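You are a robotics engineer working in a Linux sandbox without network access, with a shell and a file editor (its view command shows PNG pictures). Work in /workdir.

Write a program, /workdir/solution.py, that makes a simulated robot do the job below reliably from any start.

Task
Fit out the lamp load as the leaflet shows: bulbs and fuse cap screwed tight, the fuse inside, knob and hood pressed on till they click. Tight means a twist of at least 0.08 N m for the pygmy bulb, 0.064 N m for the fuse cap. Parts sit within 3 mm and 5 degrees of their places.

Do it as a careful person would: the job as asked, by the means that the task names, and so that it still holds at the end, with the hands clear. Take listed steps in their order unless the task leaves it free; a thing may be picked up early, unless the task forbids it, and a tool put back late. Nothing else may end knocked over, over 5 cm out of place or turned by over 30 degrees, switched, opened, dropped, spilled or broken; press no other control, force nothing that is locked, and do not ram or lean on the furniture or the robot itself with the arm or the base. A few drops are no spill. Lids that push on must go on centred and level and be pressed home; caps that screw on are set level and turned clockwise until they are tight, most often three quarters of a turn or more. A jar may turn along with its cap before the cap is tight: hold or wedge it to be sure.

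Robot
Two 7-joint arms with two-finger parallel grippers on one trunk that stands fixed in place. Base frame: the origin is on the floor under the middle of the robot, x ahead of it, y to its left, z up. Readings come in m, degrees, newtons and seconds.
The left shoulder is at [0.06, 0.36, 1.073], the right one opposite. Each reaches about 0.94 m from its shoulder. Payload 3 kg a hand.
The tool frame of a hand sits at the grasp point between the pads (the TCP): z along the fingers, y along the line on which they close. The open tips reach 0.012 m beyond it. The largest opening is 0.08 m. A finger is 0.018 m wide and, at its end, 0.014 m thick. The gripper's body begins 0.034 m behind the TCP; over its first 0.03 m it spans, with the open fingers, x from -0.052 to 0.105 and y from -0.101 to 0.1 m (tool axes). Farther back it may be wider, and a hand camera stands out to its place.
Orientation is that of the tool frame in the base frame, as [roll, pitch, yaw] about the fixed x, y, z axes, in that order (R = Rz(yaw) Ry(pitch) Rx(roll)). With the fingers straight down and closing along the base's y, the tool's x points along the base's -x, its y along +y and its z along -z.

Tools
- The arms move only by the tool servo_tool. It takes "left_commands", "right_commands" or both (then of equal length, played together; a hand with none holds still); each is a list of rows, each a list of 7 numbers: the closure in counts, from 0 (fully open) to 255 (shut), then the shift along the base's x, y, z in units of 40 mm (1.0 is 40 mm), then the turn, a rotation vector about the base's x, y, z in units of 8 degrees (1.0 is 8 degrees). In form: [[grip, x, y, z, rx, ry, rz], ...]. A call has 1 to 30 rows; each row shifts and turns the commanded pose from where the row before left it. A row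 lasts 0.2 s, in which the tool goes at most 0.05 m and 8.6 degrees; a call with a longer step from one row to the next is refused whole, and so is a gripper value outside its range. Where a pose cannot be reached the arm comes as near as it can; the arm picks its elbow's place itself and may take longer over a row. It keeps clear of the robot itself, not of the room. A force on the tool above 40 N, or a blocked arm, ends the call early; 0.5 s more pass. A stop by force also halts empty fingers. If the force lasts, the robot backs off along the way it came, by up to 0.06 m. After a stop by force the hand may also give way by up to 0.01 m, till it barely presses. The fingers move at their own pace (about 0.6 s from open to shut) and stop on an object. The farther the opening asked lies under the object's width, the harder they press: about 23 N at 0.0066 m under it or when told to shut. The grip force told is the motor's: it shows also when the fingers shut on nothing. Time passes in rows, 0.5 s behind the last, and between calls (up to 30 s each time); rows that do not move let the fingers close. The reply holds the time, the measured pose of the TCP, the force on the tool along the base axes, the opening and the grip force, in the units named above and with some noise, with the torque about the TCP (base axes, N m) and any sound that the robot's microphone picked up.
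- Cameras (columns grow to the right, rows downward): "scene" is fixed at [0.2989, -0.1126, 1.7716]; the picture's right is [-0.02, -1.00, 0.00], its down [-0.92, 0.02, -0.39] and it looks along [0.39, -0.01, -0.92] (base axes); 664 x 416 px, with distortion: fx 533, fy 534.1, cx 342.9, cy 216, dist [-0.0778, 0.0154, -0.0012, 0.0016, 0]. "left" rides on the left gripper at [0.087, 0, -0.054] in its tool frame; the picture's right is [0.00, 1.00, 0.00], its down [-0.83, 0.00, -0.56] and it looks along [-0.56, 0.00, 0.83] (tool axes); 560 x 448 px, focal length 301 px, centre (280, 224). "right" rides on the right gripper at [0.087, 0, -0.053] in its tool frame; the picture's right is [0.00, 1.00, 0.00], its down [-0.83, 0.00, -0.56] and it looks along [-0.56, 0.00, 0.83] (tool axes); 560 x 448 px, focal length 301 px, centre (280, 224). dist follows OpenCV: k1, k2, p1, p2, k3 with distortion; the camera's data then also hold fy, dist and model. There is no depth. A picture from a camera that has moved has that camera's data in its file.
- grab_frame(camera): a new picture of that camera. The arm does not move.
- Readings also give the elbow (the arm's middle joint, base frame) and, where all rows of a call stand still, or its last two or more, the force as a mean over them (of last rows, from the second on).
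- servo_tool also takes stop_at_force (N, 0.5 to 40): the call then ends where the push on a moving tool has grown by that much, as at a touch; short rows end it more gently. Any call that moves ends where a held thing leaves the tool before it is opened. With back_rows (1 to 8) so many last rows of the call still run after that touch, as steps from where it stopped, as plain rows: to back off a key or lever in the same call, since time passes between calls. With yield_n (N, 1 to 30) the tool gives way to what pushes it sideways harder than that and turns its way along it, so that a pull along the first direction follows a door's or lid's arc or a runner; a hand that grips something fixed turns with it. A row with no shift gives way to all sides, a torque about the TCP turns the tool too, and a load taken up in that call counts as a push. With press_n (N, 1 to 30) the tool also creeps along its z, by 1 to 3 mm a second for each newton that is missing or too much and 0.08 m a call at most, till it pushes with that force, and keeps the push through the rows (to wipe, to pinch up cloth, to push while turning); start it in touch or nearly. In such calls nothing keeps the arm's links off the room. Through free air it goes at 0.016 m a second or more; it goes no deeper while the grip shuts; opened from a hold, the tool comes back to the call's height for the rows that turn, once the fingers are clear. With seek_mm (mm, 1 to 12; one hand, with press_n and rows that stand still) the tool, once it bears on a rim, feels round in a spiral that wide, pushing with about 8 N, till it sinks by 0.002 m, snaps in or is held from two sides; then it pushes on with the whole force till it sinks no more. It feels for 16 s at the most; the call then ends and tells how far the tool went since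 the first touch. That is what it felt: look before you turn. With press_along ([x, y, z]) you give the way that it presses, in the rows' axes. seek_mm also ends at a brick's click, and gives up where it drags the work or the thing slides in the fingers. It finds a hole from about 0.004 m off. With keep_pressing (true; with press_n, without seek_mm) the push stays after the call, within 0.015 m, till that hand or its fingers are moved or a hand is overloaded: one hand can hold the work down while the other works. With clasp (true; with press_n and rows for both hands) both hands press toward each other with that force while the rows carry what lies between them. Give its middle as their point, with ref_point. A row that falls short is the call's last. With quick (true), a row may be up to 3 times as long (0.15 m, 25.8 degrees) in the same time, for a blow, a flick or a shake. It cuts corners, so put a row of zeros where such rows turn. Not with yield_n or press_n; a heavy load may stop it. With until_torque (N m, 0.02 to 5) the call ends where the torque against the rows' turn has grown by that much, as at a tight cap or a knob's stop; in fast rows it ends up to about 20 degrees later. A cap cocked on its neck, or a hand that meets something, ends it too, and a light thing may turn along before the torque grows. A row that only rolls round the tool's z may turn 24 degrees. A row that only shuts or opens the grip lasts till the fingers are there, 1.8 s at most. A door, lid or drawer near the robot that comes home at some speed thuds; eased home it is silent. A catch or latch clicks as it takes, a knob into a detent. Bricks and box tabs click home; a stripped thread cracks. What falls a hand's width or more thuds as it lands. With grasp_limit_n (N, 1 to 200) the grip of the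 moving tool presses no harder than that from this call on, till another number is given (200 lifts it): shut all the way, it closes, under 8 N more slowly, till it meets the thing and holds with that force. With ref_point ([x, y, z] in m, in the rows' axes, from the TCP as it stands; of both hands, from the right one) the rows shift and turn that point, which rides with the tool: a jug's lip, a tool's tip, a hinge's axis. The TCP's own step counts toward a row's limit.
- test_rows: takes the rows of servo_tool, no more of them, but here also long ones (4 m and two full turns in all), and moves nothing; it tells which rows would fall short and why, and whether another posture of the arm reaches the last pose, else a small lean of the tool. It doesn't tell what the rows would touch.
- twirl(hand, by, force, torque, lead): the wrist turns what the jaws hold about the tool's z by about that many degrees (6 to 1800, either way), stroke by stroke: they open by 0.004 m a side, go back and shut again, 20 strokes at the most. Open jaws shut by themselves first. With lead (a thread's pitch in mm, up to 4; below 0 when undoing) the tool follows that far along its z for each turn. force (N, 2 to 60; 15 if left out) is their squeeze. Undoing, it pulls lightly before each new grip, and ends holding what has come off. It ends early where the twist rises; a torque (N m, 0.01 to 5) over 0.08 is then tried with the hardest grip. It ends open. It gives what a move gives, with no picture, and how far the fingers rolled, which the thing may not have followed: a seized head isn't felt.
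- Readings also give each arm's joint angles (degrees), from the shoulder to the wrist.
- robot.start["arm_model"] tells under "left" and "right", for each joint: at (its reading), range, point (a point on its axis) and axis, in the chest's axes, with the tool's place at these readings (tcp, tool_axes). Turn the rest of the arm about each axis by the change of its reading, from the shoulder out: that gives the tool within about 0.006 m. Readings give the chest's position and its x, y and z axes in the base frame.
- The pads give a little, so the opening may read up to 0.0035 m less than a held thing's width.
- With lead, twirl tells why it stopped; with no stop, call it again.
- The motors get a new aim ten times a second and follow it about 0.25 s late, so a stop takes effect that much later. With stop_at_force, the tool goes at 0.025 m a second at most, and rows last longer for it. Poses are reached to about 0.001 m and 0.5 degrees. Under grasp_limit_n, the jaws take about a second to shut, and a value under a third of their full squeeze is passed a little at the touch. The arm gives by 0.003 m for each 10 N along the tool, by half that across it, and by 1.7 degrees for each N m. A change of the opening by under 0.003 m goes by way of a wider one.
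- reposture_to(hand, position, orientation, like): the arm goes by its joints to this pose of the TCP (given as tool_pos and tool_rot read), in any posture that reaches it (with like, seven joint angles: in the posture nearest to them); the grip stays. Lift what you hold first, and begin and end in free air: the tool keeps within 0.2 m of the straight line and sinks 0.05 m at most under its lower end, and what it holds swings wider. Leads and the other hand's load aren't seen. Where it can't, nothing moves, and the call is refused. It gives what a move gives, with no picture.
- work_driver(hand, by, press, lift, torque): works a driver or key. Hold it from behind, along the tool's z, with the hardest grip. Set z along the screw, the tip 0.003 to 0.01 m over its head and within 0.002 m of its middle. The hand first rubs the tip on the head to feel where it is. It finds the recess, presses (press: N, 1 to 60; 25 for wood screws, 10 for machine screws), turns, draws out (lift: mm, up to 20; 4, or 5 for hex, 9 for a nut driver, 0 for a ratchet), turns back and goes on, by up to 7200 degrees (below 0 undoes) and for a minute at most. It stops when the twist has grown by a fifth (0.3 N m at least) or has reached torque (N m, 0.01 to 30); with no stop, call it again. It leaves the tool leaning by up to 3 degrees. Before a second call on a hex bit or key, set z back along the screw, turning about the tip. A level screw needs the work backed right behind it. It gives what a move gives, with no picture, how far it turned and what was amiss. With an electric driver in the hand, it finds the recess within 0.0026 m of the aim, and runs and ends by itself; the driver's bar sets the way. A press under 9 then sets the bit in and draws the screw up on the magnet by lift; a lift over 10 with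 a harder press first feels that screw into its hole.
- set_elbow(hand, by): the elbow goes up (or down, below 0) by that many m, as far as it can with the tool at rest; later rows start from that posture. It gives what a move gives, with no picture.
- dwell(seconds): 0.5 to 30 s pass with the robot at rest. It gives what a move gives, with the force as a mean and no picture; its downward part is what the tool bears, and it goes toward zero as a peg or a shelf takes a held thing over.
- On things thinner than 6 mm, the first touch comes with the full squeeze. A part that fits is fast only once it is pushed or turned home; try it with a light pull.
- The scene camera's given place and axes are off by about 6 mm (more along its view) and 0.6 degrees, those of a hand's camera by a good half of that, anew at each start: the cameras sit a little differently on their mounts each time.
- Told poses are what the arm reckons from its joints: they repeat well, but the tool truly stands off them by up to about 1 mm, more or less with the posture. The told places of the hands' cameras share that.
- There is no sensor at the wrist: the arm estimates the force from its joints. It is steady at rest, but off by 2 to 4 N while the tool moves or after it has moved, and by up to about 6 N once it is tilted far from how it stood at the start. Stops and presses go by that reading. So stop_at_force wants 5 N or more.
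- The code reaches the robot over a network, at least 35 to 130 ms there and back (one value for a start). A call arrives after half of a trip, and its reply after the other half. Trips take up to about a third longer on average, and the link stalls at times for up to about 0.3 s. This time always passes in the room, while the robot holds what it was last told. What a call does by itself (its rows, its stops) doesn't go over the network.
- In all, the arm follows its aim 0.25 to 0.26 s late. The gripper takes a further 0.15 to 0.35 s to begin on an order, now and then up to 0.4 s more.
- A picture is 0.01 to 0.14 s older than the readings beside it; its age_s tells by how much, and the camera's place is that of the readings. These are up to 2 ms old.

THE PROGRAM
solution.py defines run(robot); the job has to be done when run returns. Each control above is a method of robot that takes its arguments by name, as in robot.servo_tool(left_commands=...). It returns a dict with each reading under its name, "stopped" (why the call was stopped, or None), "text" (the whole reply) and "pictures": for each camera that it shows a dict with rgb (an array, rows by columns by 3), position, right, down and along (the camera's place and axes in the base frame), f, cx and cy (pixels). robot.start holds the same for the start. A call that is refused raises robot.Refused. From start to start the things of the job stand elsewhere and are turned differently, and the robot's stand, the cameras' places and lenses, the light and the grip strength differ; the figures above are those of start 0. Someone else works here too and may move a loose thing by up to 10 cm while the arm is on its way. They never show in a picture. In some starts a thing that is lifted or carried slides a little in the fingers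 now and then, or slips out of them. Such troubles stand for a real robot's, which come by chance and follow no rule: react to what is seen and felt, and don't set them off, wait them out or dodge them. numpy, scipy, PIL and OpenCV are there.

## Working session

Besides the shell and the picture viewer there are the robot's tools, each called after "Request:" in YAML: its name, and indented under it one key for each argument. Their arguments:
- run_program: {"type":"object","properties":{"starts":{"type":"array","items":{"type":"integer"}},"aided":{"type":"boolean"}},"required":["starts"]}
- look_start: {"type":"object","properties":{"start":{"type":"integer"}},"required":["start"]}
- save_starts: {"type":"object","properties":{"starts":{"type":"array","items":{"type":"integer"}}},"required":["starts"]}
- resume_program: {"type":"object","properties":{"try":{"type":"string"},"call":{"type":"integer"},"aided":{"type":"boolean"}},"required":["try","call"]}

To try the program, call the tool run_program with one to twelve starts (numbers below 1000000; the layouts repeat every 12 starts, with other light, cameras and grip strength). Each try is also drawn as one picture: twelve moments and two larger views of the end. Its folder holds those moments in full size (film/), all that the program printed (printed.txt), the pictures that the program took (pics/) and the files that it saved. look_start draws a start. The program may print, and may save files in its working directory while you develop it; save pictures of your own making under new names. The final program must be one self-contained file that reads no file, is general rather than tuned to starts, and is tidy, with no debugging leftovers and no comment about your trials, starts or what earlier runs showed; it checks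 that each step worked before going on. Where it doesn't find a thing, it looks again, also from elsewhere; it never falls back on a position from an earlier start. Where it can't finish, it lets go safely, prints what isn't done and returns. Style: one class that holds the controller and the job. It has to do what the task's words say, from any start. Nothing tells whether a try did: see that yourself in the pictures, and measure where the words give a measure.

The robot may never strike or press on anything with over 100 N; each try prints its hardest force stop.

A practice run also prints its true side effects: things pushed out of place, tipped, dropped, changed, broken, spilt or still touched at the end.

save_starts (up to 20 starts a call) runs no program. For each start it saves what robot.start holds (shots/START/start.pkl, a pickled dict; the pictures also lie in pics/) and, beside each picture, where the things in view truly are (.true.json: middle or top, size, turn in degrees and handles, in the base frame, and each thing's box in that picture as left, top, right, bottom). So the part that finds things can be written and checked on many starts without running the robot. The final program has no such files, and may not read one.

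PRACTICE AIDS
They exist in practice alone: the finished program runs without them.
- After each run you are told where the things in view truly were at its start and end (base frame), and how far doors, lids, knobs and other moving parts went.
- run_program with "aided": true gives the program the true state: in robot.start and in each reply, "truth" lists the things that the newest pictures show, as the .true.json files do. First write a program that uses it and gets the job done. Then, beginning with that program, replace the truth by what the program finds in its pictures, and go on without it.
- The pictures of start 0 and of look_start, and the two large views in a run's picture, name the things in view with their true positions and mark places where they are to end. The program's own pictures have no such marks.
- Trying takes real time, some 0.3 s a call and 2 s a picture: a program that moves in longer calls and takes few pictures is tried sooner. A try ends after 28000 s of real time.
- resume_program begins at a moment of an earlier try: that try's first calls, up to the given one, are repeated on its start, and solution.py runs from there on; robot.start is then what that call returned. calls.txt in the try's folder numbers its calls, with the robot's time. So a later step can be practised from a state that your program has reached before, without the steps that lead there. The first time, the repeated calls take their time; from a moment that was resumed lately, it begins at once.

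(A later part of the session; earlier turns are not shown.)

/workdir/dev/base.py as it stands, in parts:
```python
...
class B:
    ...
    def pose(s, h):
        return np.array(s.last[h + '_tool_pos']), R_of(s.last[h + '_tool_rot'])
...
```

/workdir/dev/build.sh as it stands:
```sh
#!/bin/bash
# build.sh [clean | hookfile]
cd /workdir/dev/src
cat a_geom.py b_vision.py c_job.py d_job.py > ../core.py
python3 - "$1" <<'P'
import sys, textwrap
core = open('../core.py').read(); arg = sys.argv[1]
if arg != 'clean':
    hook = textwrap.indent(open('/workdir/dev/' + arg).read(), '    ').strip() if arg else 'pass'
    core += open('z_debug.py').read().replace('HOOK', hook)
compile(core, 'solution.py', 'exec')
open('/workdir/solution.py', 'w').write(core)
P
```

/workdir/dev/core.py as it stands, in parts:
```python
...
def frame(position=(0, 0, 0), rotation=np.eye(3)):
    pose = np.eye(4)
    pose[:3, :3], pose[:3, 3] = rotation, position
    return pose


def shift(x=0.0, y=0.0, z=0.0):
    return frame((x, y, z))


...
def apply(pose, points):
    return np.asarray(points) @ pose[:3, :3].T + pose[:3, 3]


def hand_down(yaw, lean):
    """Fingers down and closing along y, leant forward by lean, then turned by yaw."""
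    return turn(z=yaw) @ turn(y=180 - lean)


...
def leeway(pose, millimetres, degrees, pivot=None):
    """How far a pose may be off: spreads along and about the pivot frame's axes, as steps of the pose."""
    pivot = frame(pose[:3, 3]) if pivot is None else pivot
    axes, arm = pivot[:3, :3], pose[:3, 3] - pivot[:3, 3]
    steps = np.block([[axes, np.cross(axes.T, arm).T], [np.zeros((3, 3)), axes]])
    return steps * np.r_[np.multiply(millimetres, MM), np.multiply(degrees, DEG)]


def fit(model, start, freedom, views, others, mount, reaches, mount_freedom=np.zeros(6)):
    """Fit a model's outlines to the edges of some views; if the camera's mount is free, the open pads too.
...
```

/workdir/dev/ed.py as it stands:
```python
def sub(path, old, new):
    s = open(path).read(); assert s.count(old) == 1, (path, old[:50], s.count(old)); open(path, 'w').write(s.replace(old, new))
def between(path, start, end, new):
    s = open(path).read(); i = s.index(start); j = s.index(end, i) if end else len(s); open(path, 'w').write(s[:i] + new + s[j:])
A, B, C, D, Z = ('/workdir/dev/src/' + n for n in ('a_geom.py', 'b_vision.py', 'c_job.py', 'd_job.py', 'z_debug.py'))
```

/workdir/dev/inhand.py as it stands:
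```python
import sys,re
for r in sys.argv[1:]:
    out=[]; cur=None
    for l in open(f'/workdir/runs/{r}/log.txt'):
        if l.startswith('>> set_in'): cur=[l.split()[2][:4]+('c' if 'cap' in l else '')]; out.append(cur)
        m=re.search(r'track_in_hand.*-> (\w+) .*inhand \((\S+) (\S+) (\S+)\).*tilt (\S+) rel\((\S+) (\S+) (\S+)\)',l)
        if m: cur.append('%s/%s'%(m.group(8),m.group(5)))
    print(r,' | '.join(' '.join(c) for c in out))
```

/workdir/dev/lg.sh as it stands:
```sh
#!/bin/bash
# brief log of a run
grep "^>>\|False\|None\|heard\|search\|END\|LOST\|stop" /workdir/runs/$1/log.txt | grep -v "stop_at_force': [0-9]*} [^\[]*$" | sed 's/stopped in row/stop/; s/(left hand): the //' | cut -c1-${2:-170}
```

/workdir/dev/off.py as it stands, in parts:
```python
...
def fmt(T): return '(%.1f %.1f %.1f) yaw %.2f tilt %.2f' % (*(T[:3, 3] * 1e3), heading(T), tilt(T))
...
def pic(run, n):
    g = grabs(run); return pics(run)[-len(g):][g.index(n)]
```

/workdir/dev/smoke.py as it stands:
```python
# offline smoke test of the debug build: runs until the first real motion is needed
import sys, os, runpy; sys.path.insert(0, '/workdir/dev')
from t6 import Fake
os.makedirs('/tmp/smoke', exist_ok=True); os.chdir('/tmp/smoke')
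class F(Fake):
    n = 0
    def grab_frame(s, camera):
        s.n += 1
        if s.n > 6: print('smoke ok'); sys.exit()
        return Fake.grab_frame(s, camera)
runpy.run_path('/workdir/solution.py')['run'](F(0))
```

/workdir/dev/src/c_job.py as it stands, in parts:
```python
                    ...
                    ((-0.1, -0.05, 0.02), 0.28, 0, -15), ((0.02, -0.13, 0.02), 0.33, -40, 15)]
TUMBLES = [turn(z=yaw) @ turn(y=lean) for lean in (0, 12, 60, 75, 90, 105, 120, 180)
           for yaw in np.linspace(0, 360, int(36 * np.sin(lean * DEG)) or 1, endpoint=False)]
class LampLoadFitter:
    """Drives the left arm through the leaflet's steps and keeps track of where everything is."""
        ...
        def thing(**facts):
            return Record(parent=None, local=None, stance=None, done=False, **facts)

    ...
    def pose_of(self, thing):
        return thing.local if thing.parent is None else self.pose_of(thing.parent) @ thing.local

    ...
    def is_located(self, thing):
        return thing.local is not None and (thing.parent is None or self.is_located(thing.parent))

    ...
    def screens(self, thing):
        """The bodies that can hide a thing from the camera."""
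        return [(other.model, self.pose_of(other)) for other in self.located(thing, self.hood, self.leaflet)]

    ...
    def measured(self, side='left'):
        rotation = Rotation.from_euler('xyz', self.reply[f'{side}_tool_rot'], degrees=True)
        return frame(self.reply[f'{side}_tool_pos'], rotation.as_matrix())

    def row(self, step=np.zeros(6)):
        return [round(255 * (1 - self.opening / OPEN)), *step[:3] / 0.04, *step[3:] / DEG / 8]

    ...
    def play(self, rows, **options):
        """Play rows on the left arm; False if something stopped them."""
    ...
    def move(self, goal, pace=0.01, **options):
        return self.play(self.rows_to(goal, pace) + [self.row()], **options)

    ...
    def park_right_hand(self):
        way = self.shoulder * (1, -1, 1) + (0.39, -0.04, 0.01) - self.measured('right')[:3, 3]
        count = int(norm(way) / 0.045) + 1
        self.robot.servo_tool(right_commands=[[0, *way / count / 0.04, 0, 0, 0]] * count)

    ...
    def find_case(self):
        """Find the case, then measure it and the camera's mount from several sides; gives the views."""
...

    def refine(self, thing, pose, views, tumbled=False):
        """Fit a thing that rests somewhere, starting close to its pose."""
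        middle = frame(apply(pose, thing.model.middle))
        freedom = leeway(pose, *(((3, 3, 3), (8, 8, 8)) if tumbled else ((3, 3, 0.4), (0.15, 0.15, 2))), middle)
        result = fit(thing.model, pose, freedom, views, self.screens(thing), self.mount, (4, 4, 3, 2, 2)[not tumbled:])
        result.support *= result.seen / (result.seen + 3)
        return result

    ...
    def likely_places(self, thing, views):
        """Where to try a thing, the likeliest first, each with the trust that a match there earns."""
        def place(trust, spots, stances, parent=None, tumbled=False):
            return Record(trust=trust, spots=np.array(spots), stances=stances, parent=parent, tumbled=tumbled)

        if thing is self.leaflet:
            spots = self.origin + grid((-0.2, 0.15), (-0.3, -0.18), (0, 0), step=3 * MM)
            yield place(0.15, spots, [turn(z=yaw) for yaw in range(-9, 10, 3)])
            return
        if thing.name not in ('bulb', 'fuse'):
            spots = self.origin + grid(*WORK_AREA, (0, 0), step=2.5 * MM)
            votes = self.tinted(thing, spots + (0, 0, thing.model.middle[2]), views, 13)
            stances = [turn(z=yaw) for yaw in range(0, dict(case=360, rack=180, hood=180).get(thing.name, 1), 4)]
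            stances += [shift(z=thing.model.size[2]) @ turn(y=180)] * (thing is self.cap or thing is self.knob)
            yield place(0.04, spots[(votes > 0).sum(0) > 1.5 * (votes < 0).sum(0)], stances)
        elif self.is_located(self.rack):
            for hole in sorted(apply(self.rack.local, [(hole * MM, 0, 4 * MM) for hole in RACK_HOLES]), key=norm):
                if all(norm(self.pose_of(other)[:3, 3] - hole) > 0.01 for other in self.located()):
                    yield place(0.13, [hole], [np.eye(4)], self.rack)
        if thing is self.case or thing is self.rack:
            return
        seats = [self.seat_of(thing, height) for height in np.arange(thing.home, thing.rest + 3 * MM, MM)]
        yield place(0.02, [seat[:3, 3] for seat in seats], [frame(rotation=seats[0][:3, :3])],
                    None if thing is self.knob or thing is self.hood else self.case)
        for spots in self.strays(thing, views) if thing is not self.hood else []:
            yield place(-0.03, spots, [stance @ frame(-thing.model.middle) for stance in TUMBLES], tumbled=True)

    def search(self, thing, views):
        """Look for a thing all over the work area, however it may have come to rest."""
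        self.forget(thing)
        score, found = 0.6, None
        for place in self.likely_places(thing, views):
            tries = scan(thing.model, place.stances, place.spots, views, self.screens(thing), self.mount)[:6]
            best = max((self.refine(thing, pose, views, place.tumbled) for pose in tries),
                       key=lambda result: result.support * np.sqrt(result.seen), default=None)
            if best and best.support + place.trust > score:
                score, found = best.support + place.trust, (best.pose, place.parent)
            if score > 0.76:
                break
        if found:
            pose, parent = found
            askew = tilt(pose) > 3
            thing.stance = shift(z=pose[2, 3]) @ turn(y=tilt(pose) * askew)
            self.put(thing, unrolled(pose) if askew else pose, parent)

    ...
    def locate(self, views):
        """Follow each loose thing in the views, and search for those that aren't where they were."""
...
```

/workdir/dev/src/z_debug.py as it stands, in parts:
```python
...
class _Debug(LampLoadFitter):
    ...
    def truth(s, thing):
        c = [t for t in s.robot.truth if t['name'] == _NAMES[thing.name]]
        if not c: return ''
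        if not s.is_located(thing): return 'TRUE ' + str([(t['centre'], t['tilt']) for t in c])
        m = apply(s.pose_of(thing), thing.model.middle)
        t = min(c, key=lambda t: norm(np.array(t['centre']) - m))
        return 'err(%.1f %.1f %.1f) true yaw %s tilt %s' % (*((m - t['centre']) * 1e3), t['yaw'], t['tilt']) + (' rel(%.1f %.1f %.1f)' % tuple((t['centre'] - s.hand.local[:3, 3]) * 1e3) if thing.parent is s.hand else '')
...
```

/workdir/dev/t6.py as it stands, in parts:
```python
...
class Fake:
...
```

```bash
cd /workdir/dev; cat > t13.py <<'E'
import sys
from t6 import *
for i in map(int, sys.argv[1:]):
    j = LampLoadFitter(Fake(i)); views = j.find_case()
    trail = []; refine = j.refine; places = j.likely_places; search = j.search
    def pl(*a):
        for x in places(*a): trail.append([x.trust, 0, 0]); yield x
    def rf(*a):
        r = refine(*a)
        if trail and r.support > trail[-1][1]: trail[-1][1:] = r.support, r.seen
        return r
    def se(t, v):
        del trail[:]; t0 = time.time(); search(t, v); print(i, t.name, '%.1fs' % (time.time() - t0), ' '.join('%.2f+%.2f/%d' % tuple(x) for x in trail), fmt(j.pose_of(t)) if j.is_located(t) else None)
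    j.likely_places, j.refine, j.search = pl, rf, se
    j.locate(views)
    print([(x['name'], x['centre'], x['yaw']) for x in truth(i) if x['name'] in ('leaflet', 'slim fuse')])
E
python3 t13.py 6 9 10
```

```text
6 rack 12.1s 0.04+0.81/600 (759.3 227.3 739.3) yaw 2.32 tilt 0.20
6 hood 9.4s 0.04+0.84/518 (791.7 -92.1 738.2) yaw 167.73 tilt 0.24
6 leaflet 1.5s 0.15+0.60/445 (803.7 -173.7 740.7) yaw -0.20 tilt 0.40
6 bulb 0.0s 0.13+0.90/69 (689.4 224.5 743.6) yaw 0.11 tilt 0.01
6 bulb 0.0s 0.13+0.93/61 (736.2 226.4 743.5) yaw -0.01 tilt 0.01
6 bulb 0.0s 0.13+0.87/76 (782.9 228.0 743.4) yaw 0.32 tilt 0.01
6 fuse 11.3s 0.13+0.60/37 0.02+0.34/96 -0.03+0.53/128 -0.03+0.54/128 -0.03+0.54/83 -0.03+0.46/162 -0.03+0.48/92 -0.03+0.43/102 (826.2 226.8 742.9) yaw 0.00 tilt 0.01
6 fuse cap 0.3s 0.04+0.94/290 (656.8 118.5 739.1) yaw -0.26 tilt 0.01
6 knob 0.8s 0.04+0.87/324 (688.0 22.9 739.3) yaw -0.00 tilt 0.02
[('slim fuse', [0.831, 0.23, 0.76], -88.0)]
9 rack 12.6s 0.04+0.74/553 (769.3 244.4 739.1) yaw 178.37 tilt 0.16
9 hood 8.5s 0.04+0.79/507 (781.0 -99.6 738.4) yaw -7.63 tilt 0.18
9 leaflet 1.5s 0.15+0.56/444 (808.5 -177.8 741.3) yaw -0.09 tilt 0.45
9 bulb 0.0s 0.13+0.83/66 (699.4 247.1 743.3) yaw -0.07 tilt 0.01
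9 bulb 0.0s 0.13+0.77/61 (746.4 245.7 743.3) yaw -0.04 tilt 0.01
9 bulb 0.0s 0.13+0.82/70 (793.1 243.8 743.3) yaw 0.08 tilt 0.01
9 fuse 13.1s 0.13+0.54/25 0.02+0.35/103 -0.03+0.41/171 -0.03+0.56/74 -0.03+0.48/113 -0.03+0.44/104 -0.03+0.48/137 -0.03+0.51/85 (840.3 242.6 743.1) yaw -0.01 tilt 0.00
9 fuse cap 0.3s 0.04+0.94/434 (709.0 157.4 739.0) yaw 0.47 tilt 0.02
9 knob 0.7s 0.04+0.87/332 (685.2 52.0 739.4) yaw 0.14 tilt 0.02
[('slim fuse', [0.841, 0.243, 0.76], -92.0)]
10 rack 12.1s 0.04+0.80/750 (782.3 205.8 739.8) yaw 5.42 tilt 0.13
10 hood 10.7s 0.04+0.84/567 (819.7 -88.3 739.1) yaw -0.94 tilt 0.17
10 leaflet 1.7s 0.15+0.58/476 (719.8 -172.2 742.1) yaw -1.62 tilt 0.50
10 bulb 0.0s 0.13+0.90/65 (712.8 199.2 743.9) yaw 0.02 tilt 0.00
10 bulb 0.0s 0.13+0.89/119 (759.3 203.5 744.0) yaw 0.03 tilt 0.01
10 bulb 0.0s 0.13+0.89/142 (805.9 207.9 744.0) yaw -0.06 tilt 0.01
10 fuse 0.0s 0.13+0.69/56 (853.0 212.6 743.7) yaw 0.03 tilt 0.00
10 fuse cap 0.3s 0.04+0.91/280 (667.2 138.1 739.3) yaw -0.57 tilt 0.02
10 knob 0.8s 0.04+0.92/330 (689.5 58.4 739.6) yaw 0.19 tilt 0.01
[('slim fuse', [0.853, 0.213, 0.76], -85.0), ('leaflet', [0.81, -0.384, 0.873], -91.0)]
```

```bash
cd /workdir/dev; cat > /tmp/e2.py <<'E'
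from ed import *
sub(C, """TUMBLES = [""", """STANDING = (3, 3, 0.4), (0.15, 0.15, 2)
IN_HOLE = (1, 1, 0.4), (0.15, 0.15, 2)
TUMBLED = (3, 3, 3), (8, 8, 8)
TUMBLES = [""")
between(C, "    def refine(self", "        result.support *=", '''    def refine(self, thing, pose, views, spreads=STANDING):
        """Fit a thing that rests somewhere, starting within some millimetres and degrees of its pose."""
        freedom = leeway(pose, *spreads, frame(apply(pose, thing.model.middle)))
        result = fit(thing.model, pose, freedom, views, self.screens(thing), self.mount, (4, 4, 3, 2, 2))
''')
sub(C, """        def place(trust, spots, stances, parent=None, tumbled=False):
            return Record(trust=trust, spots=np.array(spots), stances=stances, parent=parent, tumbled=tumbled)""",
"""        def place(trust, spots, stances, parent=None, spreads=STANDING):
            return Record(trust=trust, spots=np.array(spots), stances=stances, parent=parent, spreads=spreads)""")
sub(C, "yield place(0.13, [hole], [np.eye(4)], self.rack)", "yield place(0.13, [hole], [np.eye(4)], self.rack, IN_HOLE)")
sub(C, "for stance in TUMBLES], tumbled=True)", "for stance in TUMBLES], spreads=TUMBLED)")
sub(C, "place.tumbled", "place.spreads")
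E
PYTHONPATH=. python3 /tmp/e2.py && ./build.sh && python3 t13.py 6 9 | grep -v "rack\|hood\|leaflet\|cap\|knob"; python3 smoke.py
```

```text
6 bulb 0.0s 0.13+0.90/69 (689.4 224.5 743.6) yaw 0.10 tilt 0.01
6 bulb 0.0s 0.13+0.92/61 (736.2 226.4 743.5) yaw -0.00 tilt 0.01
6 bulb 0.0s 0.13+0.87/76 (782.9 228.0 743.4) yaw 0.33 tilt 0.01
6 fuse 0.0s 0.13+0.63/28 (830.0 230.0 743.1) yaw -0.01 tilt 0.00
[('slim fuse', [0.831, 0.23, 0.76], -88.0)]
9 bulb 0.0s 0.13+0.80/67 (699.3 246.9 743.4) yaw -0.09 tilt 0.01
9 bulb 0.0s 0.13+0.79/62 (746.3 245.5 743.4) yaw -0.04 tilt 0.01
9 bulb 0.0s 0.13+0.84/70 (793.0 243.8 743.3) yaw 0.10 tilt 0.01
9 fuse 12.3s 0.13+0.52/25 0.02+0.34/103 -0.03+0.41/171 -0.03+0.55/76 -0.03+0.49/126 -0.03+0.44/104 -0.03+0.51/136 -0.03+0.51/85 (840.0 242.3 743.1) yaw -0.01 tilt 0.00
[('slim fuse', [0.841, 0.243, 0.76], -92.0)]
smoke ok
```

Request:
run_program:
  starts: [17,25]
  aided: true

```text
start 17: the program ran to its end; ended at 703 s after 319 calls; force stops 0; side effects: none; picture: runs/023_start17/film.png
truly, at the start (base frame, m): slim fuse middle [0.902, 0.221, 0.76], turned -92.0 degrees; pygmy bulb middle [0.761, 0.226, 0.771], turned -92.0 degrees; pygmy bulb middle [0.808, 0.225, 0.771], turned -92.0 degrees; pygmy bulb middle [0.855, 0.223, 0.771], turned -92.0 degrees; fuse cap middle [0.671, 0.075, 0.753], turned -86.0 degrees; cream knob middle [0.701, 0.025, 0.749], turned -88.0 degrees; amber hood middle [0.781, -0.106, 0.78], turned 9.0 degrees; test button middle [0.527, 0.936, 0.796], slid to -0.0 (shut 0.0, open 0.002); lamp load case middle [0.795, 0.06, 0.772], turned -90.0 degrees; leaflet middle [0.899, -0.383, 0.873], turned -90.0 degrees; soldering iron middle [0.66, 0.5, 0.802], turned 0.0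 degrees; red tray middle [0.615, 0.855, 0.771], turned -88.0 degrees; tester power switch middle [0.531, 0.98, 0.798], slid to 0.0 (shut 0.0, open 0.01)
truly, at the end (base frame, m): pygmy bulb middle [0.813, 0.016, 0.816], turned 115.0 degrees; pygmy bulb middle [0.819, 0.104, 0.816], turned 123.0 degrees; pygmy bulb middle [0.816, 0.06, 0.816], turned 56.0 degrees; fuse cap middle [0.769, 0.121, 0.801], turned -31.0 degrees; cream knob middle [0.761, 0.006, 0.79], turned -72.0 degrees; amber hood middle [0.816, 0.06, 0.817], turned -94.0 degrees; iron cord middle [0.658, 0.429, 0.767]; soldering iron middle [0.66, 0.5, 0.802], turned 0.0 degrees; lamp load case middle [0.794, 0.061, 0.772], turned -94.0 degrees; bulb rack middle [0.831, 0.224, 0.748], turned -92.0 degrees; iron rest middle [0.671, 0.5, 0.789], turned -90.0 degrees
truly, parts that move: test button slides from 0 (shut) to 2 (open) mm: -0 at the start, -0 to -0 on the way, -0 at the end; tester power switch slides from 0 (shut) to 10 (open) mm: 0 at the start, 0 to 0 on the way, 0 at the end; top drawer unit drawer slides from 0 (shut) to 485 (open) mm: 0 at the start, 0 to 0 on the way, 0 at the end; top middle parts cabinet drawer slides from 0 (shut) to 125 (open) mm: 0 at the start, 0 to 0 on the way, 0 at the end; middle middle parts cabinet drawer slides from 0 (shut) to 125 (open) mm: 0 at the start, 0 to 0 on the way, 0 at the end; middle left parts cabinet drawer slides from 0 (shut) to 125 (open) mm: 0 at the start, 0 to 0 on the way, 0 at the end; top right parts cabinet drawer slides from 0 (shut) to 125 (open) mm: 0 at the start, 0 to 0 on the way, 0 at the end; temperature dial turns from 0 (shut) to 240 (open) degrees: 0 at the start, 0 to 0 on the way, 0 at the end
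t 703 wall 1022 calls 319

start 25: the program ran to its end; ended at 713 s after 315 calls; force stops 0; side effects: none; picture: runs/023_start25/film.png
truly, at the start (base frame, m): slim fuse middle [0.876, 0.194, 0.76], turned -97.0 degrees; pygmy bulb middle [0.736, 0.211, 0.771], turned -97.0 degrees; pygmy bulb middle [0.782, 0.205, 0.771], turned -97.0 degrees; pygmy bulb middle [0.829, 0.2, 0.771], turned -97.0 degrees; fuse cap middle [0.697, 0.14, 0.753], turned -66.0 degrees; cream knob middle [0.697, 0.068, 0.749], turned -98.0 degrees; amber hood middle [0.741, -0.094, 0.78], turned 5.0 degrees; iron cord middle [0.658, 0.429, 0.767]; soldering iron middle [0.66, 0.5, 0.802], turned 0.0 degrees; iron rest middle [0.671, 0.5, 0.789], turned -90.0 degrees; bulb rack middle [0.805, 0.202, 0.748], turned -97.0 degrees; lamp load case middle [0.795, 0.06, 0.772], turned -90.0 degrees; temperature dial middle [0.836, 0.499, 0.79], turned to 0.0 degrees (shut 0.0, open 240.0); brass wool middle [0.7, 0.6, 0.783], slid to -0.0 (shut 0.0, open 0.012); brass wool pot middle [0.7, 0.6, 0.775], turned -90.0 degrees
truly, at the end (base frame, m): pygmy bulb middle [0.812, 0.017, 0.816], turned 126.0 degrees; pygmy bulb middle [0.815, 0.105, 0.816], turned 123.0 degrees; pygmy bulb middle [0.814, 0.061, 0.816], turned 74.0 degrees; fuse cap middle [0.764, 0.12, 0.801], turned -21.0 degrees; cream knob middle [0.761, 0.004, 0.79], turned -89.0 degrees; amber hood middle [0.814, 0.061, 0.817], turned -91.0 degrees; iron cord middle [0.658, 0.429, 0.767]; bulb rack middle [0.805, 0.202, 0.748], turned -97.0 degrees; lamp load case middle [0.792, 0.061, 0.772], turned -91.0 degrees
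truly, parts that move: temperature dial turns from 0 (shut) to 240 (open) degrees: 0 at the start, 0 to 0 on the way, 0 at the end; brass wool slides from 0 (shut) to 12 (open) mm: -0 at the start, -0 to -0 on the way, -0 at the end; top drawer unit drawer slides from 0 (shut) to 485 (open) mm: 0 at the start, 0 to 0 on the way, 0 at the end; bottom left parts cabinet drawer slides from 0 (shut) to 125 (open) mm: 0 at the start, 0 to 0 on the way, 0 at the end; middle drawer unit drawer slides from 0 (shut) to 485 (open) mm: 0 at the start, 0 to 0 on the way, 0 at the end
t 713 wall 1038 calls 315
```

```bash
cd /workdir/dev; cp -r src old/src_v2a; ./lg.sh 023_start25 150 | grep -v "stop.*torque\|twist" | head -90
```

```text
>> find_case  #1 3s wall 3
 track rack -> False  LOST  TRUE [([0.805, 0.202, 0.748], 0)] 
 search rack -> None 0.79/960 0.45/1039 0.79/960 0.72/972 0.54/793 0.36/1054 (804.4 202.4 742.0) h173.2 t0.1  err(-0.6 0.4 2.0) true yaw -97.0 tilt 0 
 track hood -> False  LOST  TRUE [([0.741, -0.094, 0.78], 0)] 
 track bulb -> False  LOST  TRUE [([0.736, 0.211, 0.771], 0), ([0.782, 0.205, 0.771], 0), ([0.829, 0.2, 0.771], 0)] 
 track bulb -> False  LOST  TRUE [([0.736, 0.211, 0.771], 0), ([0.782, 0.205, 0.771], 0), ([0.829, 0.2, 0.771], 0)] 
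 track bulb -> False  LOST  TRUE [([0.736, 0.211, 0.771], 0), ([0.782, 0.205, 0.771], 0), ([0.829, 0.2, 0.771], 0)] 
 track fuse -> False  LOST  TRUE [([0.876, 0.194, 0.76], 0)] 
 track fuse cap -> False  LOST  TRUE [([0.697, 0.14, 0.753], 0)] 
 track knob -> False  LOST  TRUE [([0.697, 0.068, 0.749], 0)] 
 search hood -> None 0.90/500 0.90/499 0.90/500 0.91/500 0.91/498 0.90/500 (741.1 -94.5 741.6) h5.2 t0.1  err(0.1 -0.5 1.6) true yaw 5.0 tilt 0 cpu 8.
 search leaflet -> None 0.61/481 0.50/520 0.44/540 0.42/547 0.39/555 0.38/552 (804.3 -174.1 744.1) h0.1 t0.4   cpu 1.6
 search bulb -> None 0.91/78 (734.8 210.8 746.0) h0.0 t0.0  err(-1.2 -0.2 1.9) true yaw -97.0 tilt 0 
 search bulb -> None 0.89/160 (781.7 205.4 745.9) h-0.3 t0.0  err(-0.3 0.4 1.8) true yaw -97.0 tilt 0 
 search bulb -> None 0.90/174 (828.0 199.6 746.1) h0.3 t0.0  err(-1.0 -0.4 2.1) true yaw -97.0 tilt 0 
 search fuse -> None 0.84/65 (874.8 194.3 745.9) h0.0 t0.0  err(-1.2 0.3 1.6) true yaw -97.0 tilt 0 
 search fuse cap -> None 0.97/396 0.74/516 0.39/15 0.44/20 (695.8 139.9 741.8) h0.0 t0.0  err(-1.2 -0.1 2.1) true yaw -66.0 tilt 0 
 search knob -> None 0.91/319 0.84/195 0.38/5 0.53/12 0.69/13 0.36/10 (696.6 67.8 742.0) h0.1 t0.0  err(-0.4 -0.2 1.7) true yaw -98.0 tilt 0 cpu 0.9
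>> survey bulb #11 21s wall 56
>> pick bulb #13 50s wall 85
>> set_in bulb #21 62s wall 99
   #32 75s servo8 {'stop_at_force': 7} (816.2 15.2 842.3) 20/22 F 0.2 0.5 -1.6 Mz 0.03 w24.8 16.4 off -0.1 -0.1 0.4|0.1 0.0 -0.3 ["stop 8 force on the
>> screw bulb #35 81s wall 139
>> survey bulb #67 182s wall 304
>> pick bulb #69 185s wall 309
>> set_in bulb #77 197s wall 326
   #82 205s servo9 {'stop_at_force': 7} (815.3 102.6 842.4) 20/29 F 1.0 -0.2 -1.1 Mz 0.03 w25.2 12.8 off -0.4 0.1 0.6|0.1 0.1 0.2 ["stop 9 force on th
>> screw bulb #85 211s wall 354
   #110 303s servo5 {'until_torque': 0.11} (815.2 103.4 835.2) 20/-10 F 0.7 0.3 -1.0 Mz -0.04 w25.1 13.3 off 0.1 0.1 -0.1|-0.2 -0.3 0.7 ['stop 5 torqu
>> survey bulb #115 312s wall 523
>> pick bulb #117 315s wall 527
>> set_in bulb #125 327s wall 543
>> screw bulb #139 345s wall 580
>> survey fuse #185 474s wall 758
>> pick fuse #187 479s wall 762
>> set_in fuse #195 490s wall 771
>> check_seated fuse #203 502s wall 783
>> survey fuse cap #205 504s wall 785
>> pick fuse cap #207 507s wall 788
>> set_in fuse cap #217 522s wall 801
   #225 532s servo6 {'stop_at_force': 7} (764.8 117.5 816.6) 21/24 F -0.4 -2.1 0.3 Mz 0.05 w23.4 13.0 off -0.8 -0.2 0.5|-0.0 -0.0 -0.2 ["stop 6 force 
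   #226 533s servo1 {'stop_at_force': 7} (764.8 117.5 816.6) 21/24 F -1.3 -1.8 0.0 Mz 0.01 w23.4 12.5 off -0.8 -0.2 0.5|-0.0 -0.0 0.1 ["stop 1 force o
>> screw fuse cap #228 538s wall 825
>> survey knob #260 638s wall 943
>> pick knob #262 642s wall 946
>> set_in knob #270 653s wall 958
>> press  #279 662s wall 972
   #282 666s servo2  (760.3 4.1 802.2) 15/-11 F -0.6 0.8 0.9 Mz -0.01 w23.9 26.7 off 0.1 0.3 1.1|-0.2 0.1 0.1 ['heard: snap']
>> check_seated knob #284 668s wall 979
>> survey hood #286 669s wall 981
>> pick hood #288 673s wall 984
>> set_in hood #296 684s wall 997
>> press  #306 699s wall 1021
   #310 702s servo2  (813.7 76.3 849.0) 30/-91 F 3.7 -3.4 0.7 Mz -0.05 w52.9 27.3 off 0.7 -0.4 2.4|-0.0 0.3 0.3 ['heard: snap']
>> check_seated hood #312 706s wall 1032
>> withdraw  #314 707s wall 1034
END 713s wall 1038 [np.True_, np.True_, np.True_, np.True_, np.True_, np.True_, np.True_]
```

View /workdir/runs/023_start25/film.png

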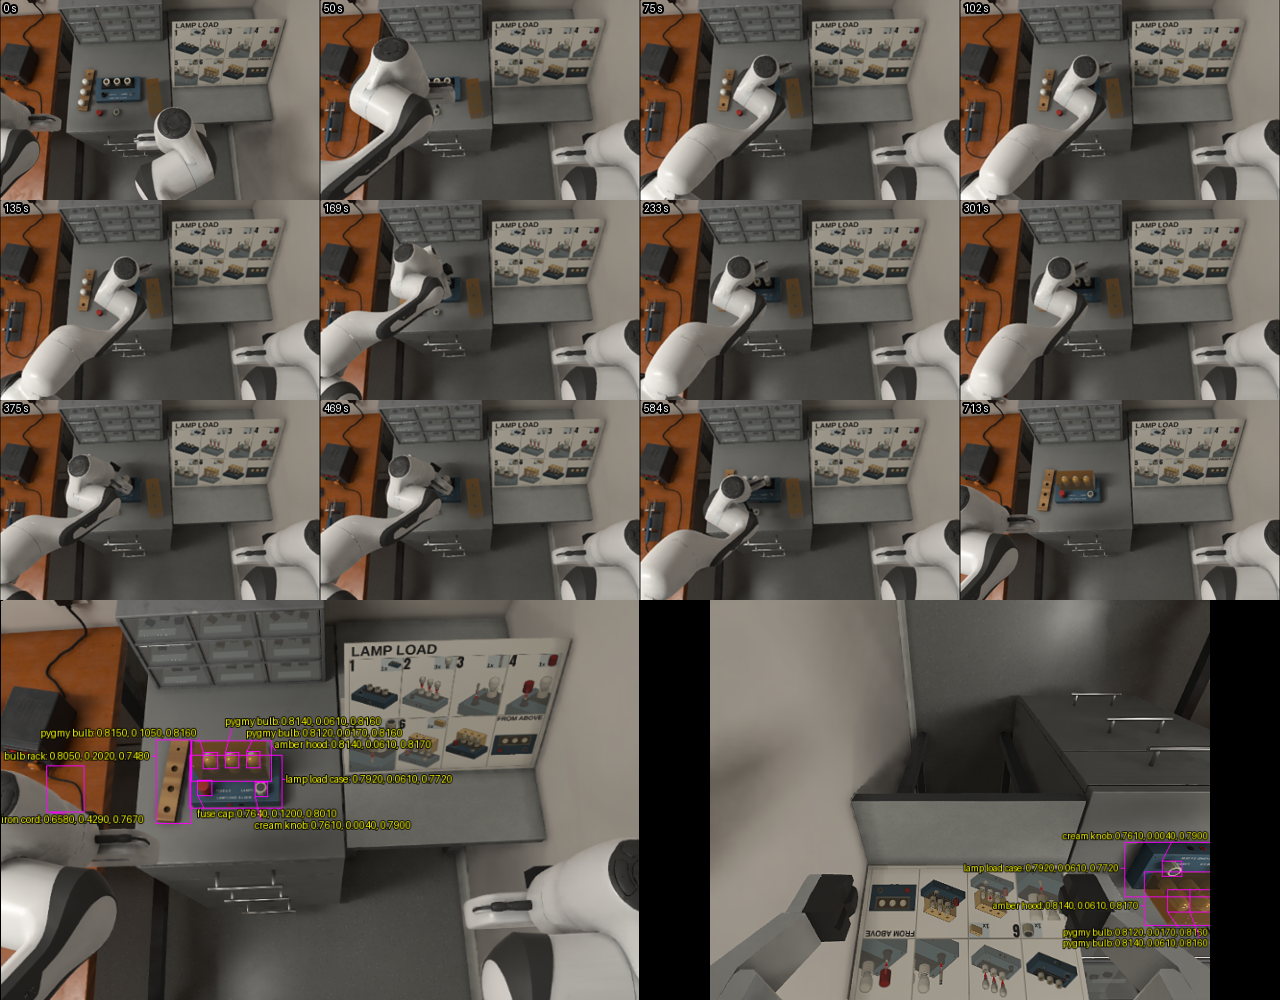

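```bash
cd /workdir; ls pics | head -30; ls start0/pics; grep -n "grab_frame" runs/023_start25/log.txt | awk '{print $2}' | tr '\n' ' '; cat dev/t9.py
```

```text
fallen.png
000_left.json
000_left.png
000_right.json
000_right.png
000_scene.json
000_scene.png
#3 #5 #7 #9 #11 #13 #15 #19 #23 #26 #28 #30 #42 #49 #56 #65 #69 #71 #75 #79 #81 #92 #99 #106 #113 #117 #119 #123 #127 #129 #131 #133 #150 #161 #172 #183 #187 #189 #193 #197 #201 #205 #207 #209 #213 #219 #221 #224 #235 #242 #251 #258 #262 #264 #268 #272 #274 #276 #278 #286 #288 #290 #294 #298 #300 #302 #304 #314 # crops of fallen parts from the five survey views
import sys, json, re
from off import *
N = {'bulb': 'pygmy bulb', 'fuse': 'slim fuse', 'fuse cap': 'fuse cap', 'knob': 'cream knob', 'hood': 'amber hood'}
def crops(run, n, centre, half=0.035):
    g = [k for k in grabs(run) if k > n][:5]; out = []
    for k in g:
        v = load(pic(run, k)); p = project(v, v.camera, np.array([centre]))[0]; r = half * v.focal / norm(v.camera[:3, 3] - centre)
        M = np.array([[100 / r, 0, 100 - p[0] * 100 / r], [0, 100 / r, 100 - p[1] * 100 / r]])
        out.append(cv2.warpAffine(cv2.imread(pic(run, k)), M, (200, 200), flags=cv2.INTER_CUBIC)[::-1, ::-1])
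    return np.hstack(out)
if __name__ == '__main__':
    rows = [crops('022_start14', 42, [0.772, 0.182, 0.752], .045), crops('022_start16', 191, [0.806, 0.239, 0.758], .045), crops('022_start19', 23, [0.776, 0.074, 0.79], .045),
            crops('022_start19', 94, [0.784, 0.142, 0.78]), crops('022_start28', 130, [0.647, 0.078, 0.752], .025), crops('022_start28', 130, [0.669, -0.006, 0.749], .025)]
    cv2.imwrite('/workdir/pics/fallen.png', np.clip(np.vstack(rows) * 1.25, 0, 255).astype(np.uint8))
```

```bash
cd /workdir/dev; cat > /tmp/v.py <<'E'
from off import *
a = cv2.imread(sorted(glob.glob('/workdir/runs/023_start25/film/*'))[-1]); print(a.shape, sorted(glob.glob('/workdir/runs/023_start25/film/*')))
s = cv2.imread('/workdir/start0/pics/000_scene.png')
k = cv2.imread(pic('023_start25', 286))[::-1, ::-1]; k2 = cv2.imread(pic('023_start25', 264))[::-1, ::-1]
r = cv2.imread('/workdir/start0/pics/000_right.png')[::-1, ::-1]
cv2.imwrite('/workdir/pics/knob.png', np.vstack([np.hstack([k, k2]), cv2.resize(r[40:330, 140:560], (1120, 773), interpolation=cv2.INTER_CUBIC)]))
E
PYTHONPATH=. python3 /tmp/v.py
```

```text
Traceback (most recent call last):
  File "/tmp/v.py", line 1, in <module>
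    from off import *
  File "/workdir/dev/off.py", line 4, in <module>
    import numpy as np, cv2
ModuleNotFoundError: No module named 'cv2'
```

View /workdir/pics/knob.png

```text
The path /workdir/pics/knob.png does not exist. Please provide a valid path.
```

```bash
cd /workdir/dev; PYTHONPATH=.:$PYTHONPATH python3 /tmp/v.py
```

```text
(400, 640, 3) ['/workdir/runs/023_start25/film/00_0s.png', '/workdir/runs/023_start25/film/01_50s.png', '/workdir/runs/023_start25/film/02_75s.png', '/workdir/runs/023_start25/film/03_102s.png', '/workdir/runs/023_start25/film/04_135s.png', '/workdir/runs/023_start25/film/05_169s.png', '/workdir/runs/023_start25/film/06_233s.png', '/workdir/runs/023_start25/film/07_301s.png', '/workdir/runs/023_start25/film/08_375s.png', '/workdir/runs/023_start25/film/09_469s.png', '/workdir/runs/023_start25/film/10_584s.png', '/workdir/runs/023_start25/film/11_713s.png']
```

View /workdir/pics/knob.png

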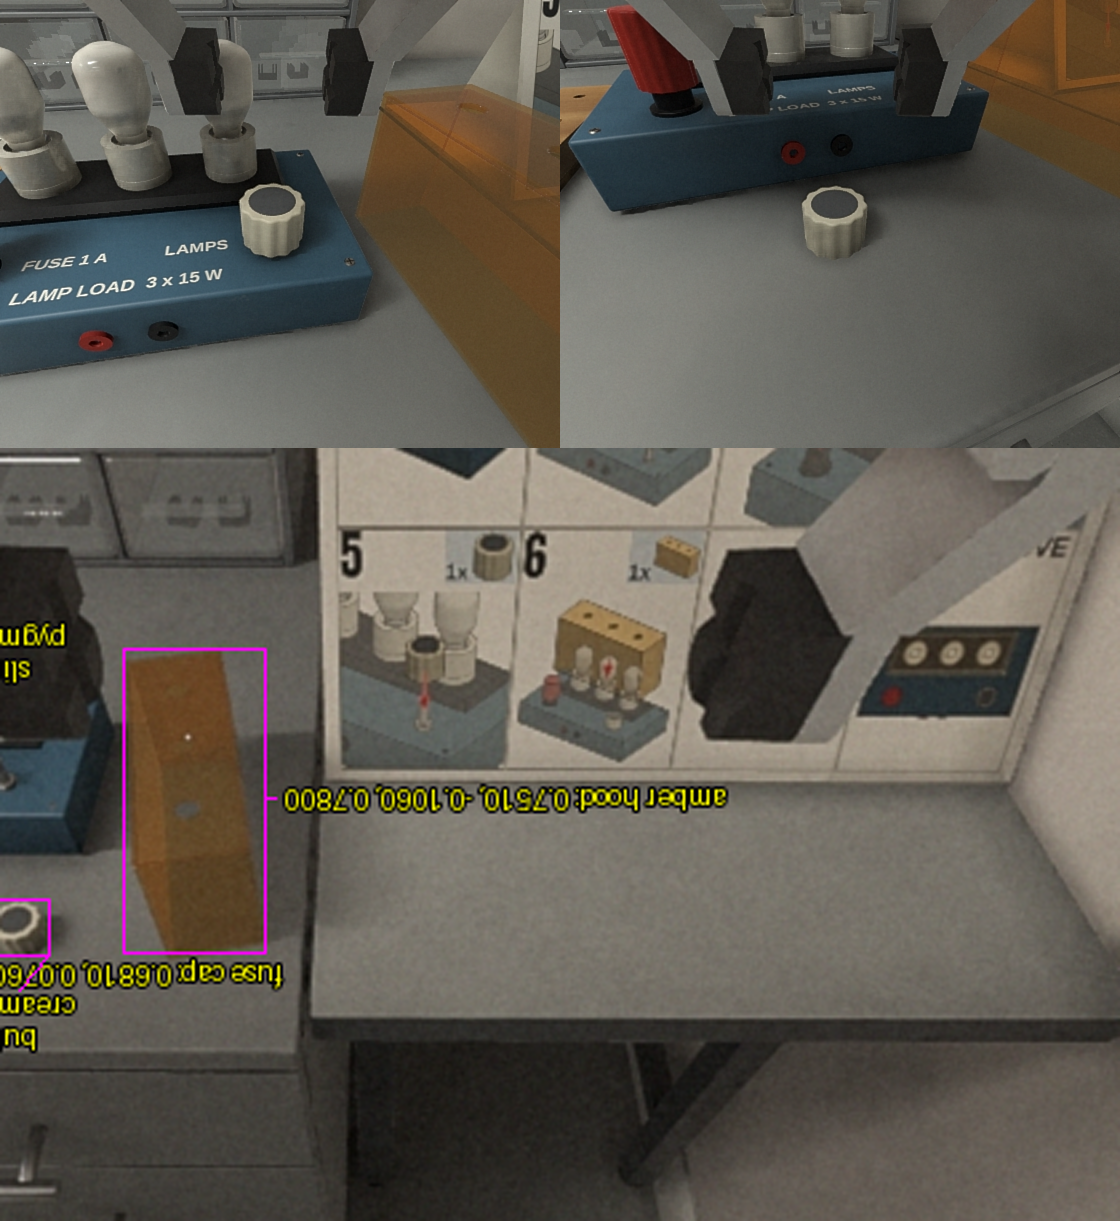

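```bash
cd /workdir/dev; cat > h_reach.py <<'E'
job.park_right_hand()
job.move(shift(0.6, 0.2, 1.1) @ hand_down(0, 0), 0.04)
job.move(shift(0.95, 0.2, 1.15) @ hand_down(0, 0), 0.04)
job.play([job.row()] * 2)
job.move(shift(0.6, 0.2, 1.1) @ hand_down(0, 0), 0.04)
job.play([job.row()] * 2)
job.aim = job.measured()
job.move(shift(0.6, 0.2, 1.1) @ hand_down(0, 0), 0.04)
job.move(shift(0.6, 0.2, 1.1) @ hand_down(105, 0), 0.04)
job.move(shift(0.6, 0.2, 1.1) @ hand_down(-245, 0), 0.04)
job.move(shift(0.6, 0.2, 1.1) @ hand_down(0, 0), 0.04)
job.play([job.row()] * 2)
print(open('log.txt').read())
return
E
./build.sh h_reach.py; grep -n -B12 -A3 "left the tool" ../runs/020_start25/log.txt | cut -c1-230; python3 inhand.py 023_start25 023_start17 020_start25 | cut -c1-400
```

```text
322-   #169 240s servo9  (726.1 -95.4 856.6) 30/5 F 0.9 0.3 -1.1 Mz -0.13 w67.1 0.0 off 0.1 0.1 0.1|-0.2 0.1 -0.0 
323-   #170 grab_frame
324- track hood -> True 0.97/131 0.97/131 (740.3 -94.4 741.5) h4.8 t0.0  err(-0.7 -0.4 1.5) true yaw 5.0 tilt 0 
325-   #171 241s servo2  (726.2 -96.1 843.8) 30/5 F 1.1 0.1 0.0 Mz -0.08 w67.1 0.1 off 0.8 -0.4 0.3|-0.3 0.1 -0.0 
326-   #172 243s servo7 {'stop_at_force': 8} (725.6 -96.0 811.0) 30/5 F 0.9 -0.8 -0.2 Mz 0.1 w67.1 0.0 off 0.2 -0.3 -0.5|-0.3 0.1 -0.0 
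327-   #173 243s servo1  (725.7 -95.9 811.2) 30/5 F 1.2 -0.7 -0.4 Mz -0.02 w67.1 0.1 off 0.3 -0.2 -0.3|-0.3 0.1 -0.0 
328-   #174 grab_frame
329- track hood -> True 0.97/86 0.97/86 (740.5 -94.4 741.8) h4.8 t0.1  err(-0.5 -0.5 1.8) true yaw 5.0 tilt 0 
330- track hood -> True 0.98/216 0.98/216 (740.5 -94.4 741.6) h4.8 t0.0  err(-0.6 -0.4 1.6) true yaw 5.0 tilt 0 
331-   #175 245s servo2  (725.7 -95.9 811.1) 30/5 F 1.1 -0.3 -0.4 Mz -0.06 w67.1 0.0 off 0.2 -0.2 -0.5|-0.3 0.1 -0.0 
332-   #176 246s servo1 {'grasp_limit_n': 200} (725.6 -95.9 811.1) 30/5 F 1.0 -0.5 -0.1 Mz 0.07 w52.9 27.4 off 0.1 -0.2 -0.5|-0.3 0.1 -0.0 
333->> set_in hood #176 246s wall 324
334:   #177 249s servo26  (726.1 -95.0 908.5) 30/5 F 1.2 -0.7 0.4 Mz -0.16 w0.0 13.7 off -90.9 -169.3 -17.7|-0.3 -0.3 95.3 ['stopped in row 9 (left hand): the held thing left the tool; the commanded pose is now the measured one']
335->> survey  #177 249s wall 326
336-   #178 251s servo8  (623.6 51.8 1075.9) -5/-0 F -0.8 0.8 -0.5 Mz -0.26 w79.7 0.1 off -0.3 -0.4 -0.2|0.0 0.3 -0.1 
337-   #179 grab_frame
023_start25 bulb -19.3/0 -19.1/0 -19.4/0 -19.5/0 | bulb -19.9/0 -18.8/0 | bulb -19.3/0 -19.5/0 -19.7/0 -19.5/1 | fuse -17.6/1 -17.1/1 | fusec -13.3/0 -13.2/1 -12.7/1 | knob -11.9/0 -12.9/0 -12.3/0 -12.4/0 | hood -32.1/0 -31.3/0 -31.8/0 -31.5/0
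023_start17 bulb -15.8/0 -16.7/0 -16.8/0 -16.3/0 | bulb -17.1/0 -17.2/0 -17.6/0 | bulb -16.6/0 -15.9/1 -15.9/1 -16.1/0 | fuse -13.6/0 -13.6/0 -13.4/0 -13.6/0 | fusec -9.7/0 -9.5/1 -10.3/1 -9.4/1 | knob -9.9/0 -9.8/0 | hood -29.0/0 -28.7/0 -28.2/0 -28.5/0
020_start25 bulb -19.4/0 -19.2/0 -19.1/0 | bulb -19.2/0 -19.5/0 | bulb -19.5/0 -19.0/0 -19.3/0 -19.3/0 | fuse -16.5/0 -17.0/0 -16.8/0 -16.8/0 | fusec -13.0/0 -12.9/1 -12.1/1 -12.5/1 | knob -11.5/0 -12.1/0 -12.4/0 -12.5/0 | hood | hood -31.6/1 -32.1/0 -31.5/0 -31.2/0
```

Request:
run_program:
  starts: [0]
  aided: true

```text
start 0: the program ran to its end; ended at 39 s after 13 calls; force stops 0; side effects: none; picture: runs/024_start0/film.png
truly, at the start (base frame, m): slim fuse middle [0.837, 0.224, 0.76], turned -88.0 degrees; pygmy bulb middle [0.696, 0.217, 0.771], turned -88.0 degrees; pygmy bulb middle [0.743, 0.219, 0.771], turned -88.0 degrees; pygmy bulb middle [0.79, 0.221, 0.771], turned -88.0 degrees; fuse cap middle [0.681, 0.076, 0.753], turned -95.0 degrees; cream knob middle [0.687, -0.016, 0.749], turned -91.0 degrees; amber hood middle [0.751, -0.106, 0.78], turned 11.0 degrees; soldering iron middle [0.66, 0.5, 0.802], turned 0.0 degrees; iron cord middle [0.658, 0.429, 0.767]; iron rest middle [0.671, 0.5, 0.789], turned -90.0 degrees; bulb rack middle [0.766, 0.22, 0.748], turned -88.0 degrees
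truly, at the end (base frame, m): slim fuse middle [0.837, 0.224, 0.76], turned -88.0 degrees; pygmy bulb middle [0.696, 0.217, 0.771], turned -88.0 degrees; pygmy bulb middle [0.743, 0.219, 0.771], turned -88.0 degrees; pygmy bulb middle [0.79, 0.221, 0.771], turned -88.0 degrees; fuse cap middle [0.681, 0.076, 0.753], turned -95.0 degrees; cream knob middle [0.687, -0.016, 0.749], turned -91.0 degrees; amber hood middle [0.751, -0.106, 0.78], turned 11.0 degrees; bulb rack middle [0.766, 0.22, 0.748], turned -88.0 degrees; iron cord middle [0.658, 0.429, 0.767]; lamp load case middle [0.795, 0.06, 0.772], turned -90.0 degrees; soldering iron middle [0.66, 0.5, 0.802], turned 0.0 degrees; iron rest middle [0.671, 0.5, 0.789], turned -90.0 degrees
truly, parts that move: top left parts cabinet drawer slides from 0 (shut) to 125 (open) mm: 0 at the start, 0 to 0 on the way, 0 at the end
   #1 2s servo0  (511.4 280.0 1075.4) 0/0 F 0.6 0.8 -0.5 Mz -0.01 w79.9 0.1 off -0.1 -0.5 0.0|0.0 0.0 0.0 
   #2 3s servo5  (599.8 199.6 1099.8) -0/0 F 1.7 0.1 0.2 Mz 0.02 w79.9 0.0 off -0.2 -0.4 -0.2|-0.0 0.1 -0.0 
   #3 6s servo10  (800.7 200.4 1128.2) 0/0 F 1.7 0.6 -1.7 Mz 0.09 w79.9 0.1 off -149.3 0.4 -21.8|0.0 -0.1 0.0 
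   #4 6s servo2  (800.5 200.4 1128.1) 0/0 F 1.4 0.8 -2.1 Mz 0.09 w79.9 0.0 off -149.5 0.4 -21.9|0.0 0.0 0.0 
   #5 10s servo10  (450.7 200.4 1078.3) 0/0 F 1.0 -1.8 -1.2 Mz -0.04 w79.9 0.1 off -149.3 0.4 -21.7|0.0 -0.1 0.0 
   #6 10s servo2  (450.8 200.3 1078.3) 0/0 F 0.6 -1.8 -0.8 Mz -0.07 w79.9 0.1 off -149.2 0.3 -21.7|0.0 0.0 0.0 
   #7 12s servo5  (600.0 200.3 1099.1) -0/0 F 2.4 0.8 -0.1 Mz 0.09 w79.9 0.0 off 0.0 0.3 -0.9|-0.0 0.1 -0.0 
   #8 18s servo14  (599.7 200.3 1099.6) 0/105 F 2.7 0.2 -0.9 Mz 0.07 w79.9 0.1 off -0.3 0.3 -0.4|0.2 -0.1 0.3 
   #9 24s servo30  (599.6 199.6 1100.1) -0/-145 F -0.1 -0.5 -1.0 Mz 0.03 w79.9 0.0 off -0.4 -0.4 0.1|-0.0 -0.1 100.1 
   #10 31s servo13  (599.8 199.8 1100.4) 0/115 F 1.4 1.3 -1.9 Mz 0.07 w79.9 0.1 off -0.2 -0.2 0.4|0.0 -0.0 0.1 
   #11 37s servo30  (600.3 200.1 1099.4) 0/0 F 1.6 0.9 1.0 Mz 0.06 w79.9 0.1 off 0.3 0.1 -0.6|0.0 -0.1 0.5 
   #12 38s servo1  (599.7 199.8 1100.2) 0/0 F 0.7 0.7 0.3 Mz 0.06 w79.9 0.1 off -0.3 -0.2 0.2|0.0 -0.1 0.3 
   #13 39s servo2  (599.7 199.8 1100.2) 0/0 F 0.9 1.5 0.4 Mz 0.07 w79.9 0.1 off -0.3 -0.2 0.2|0.0 -0.1 0.3
```

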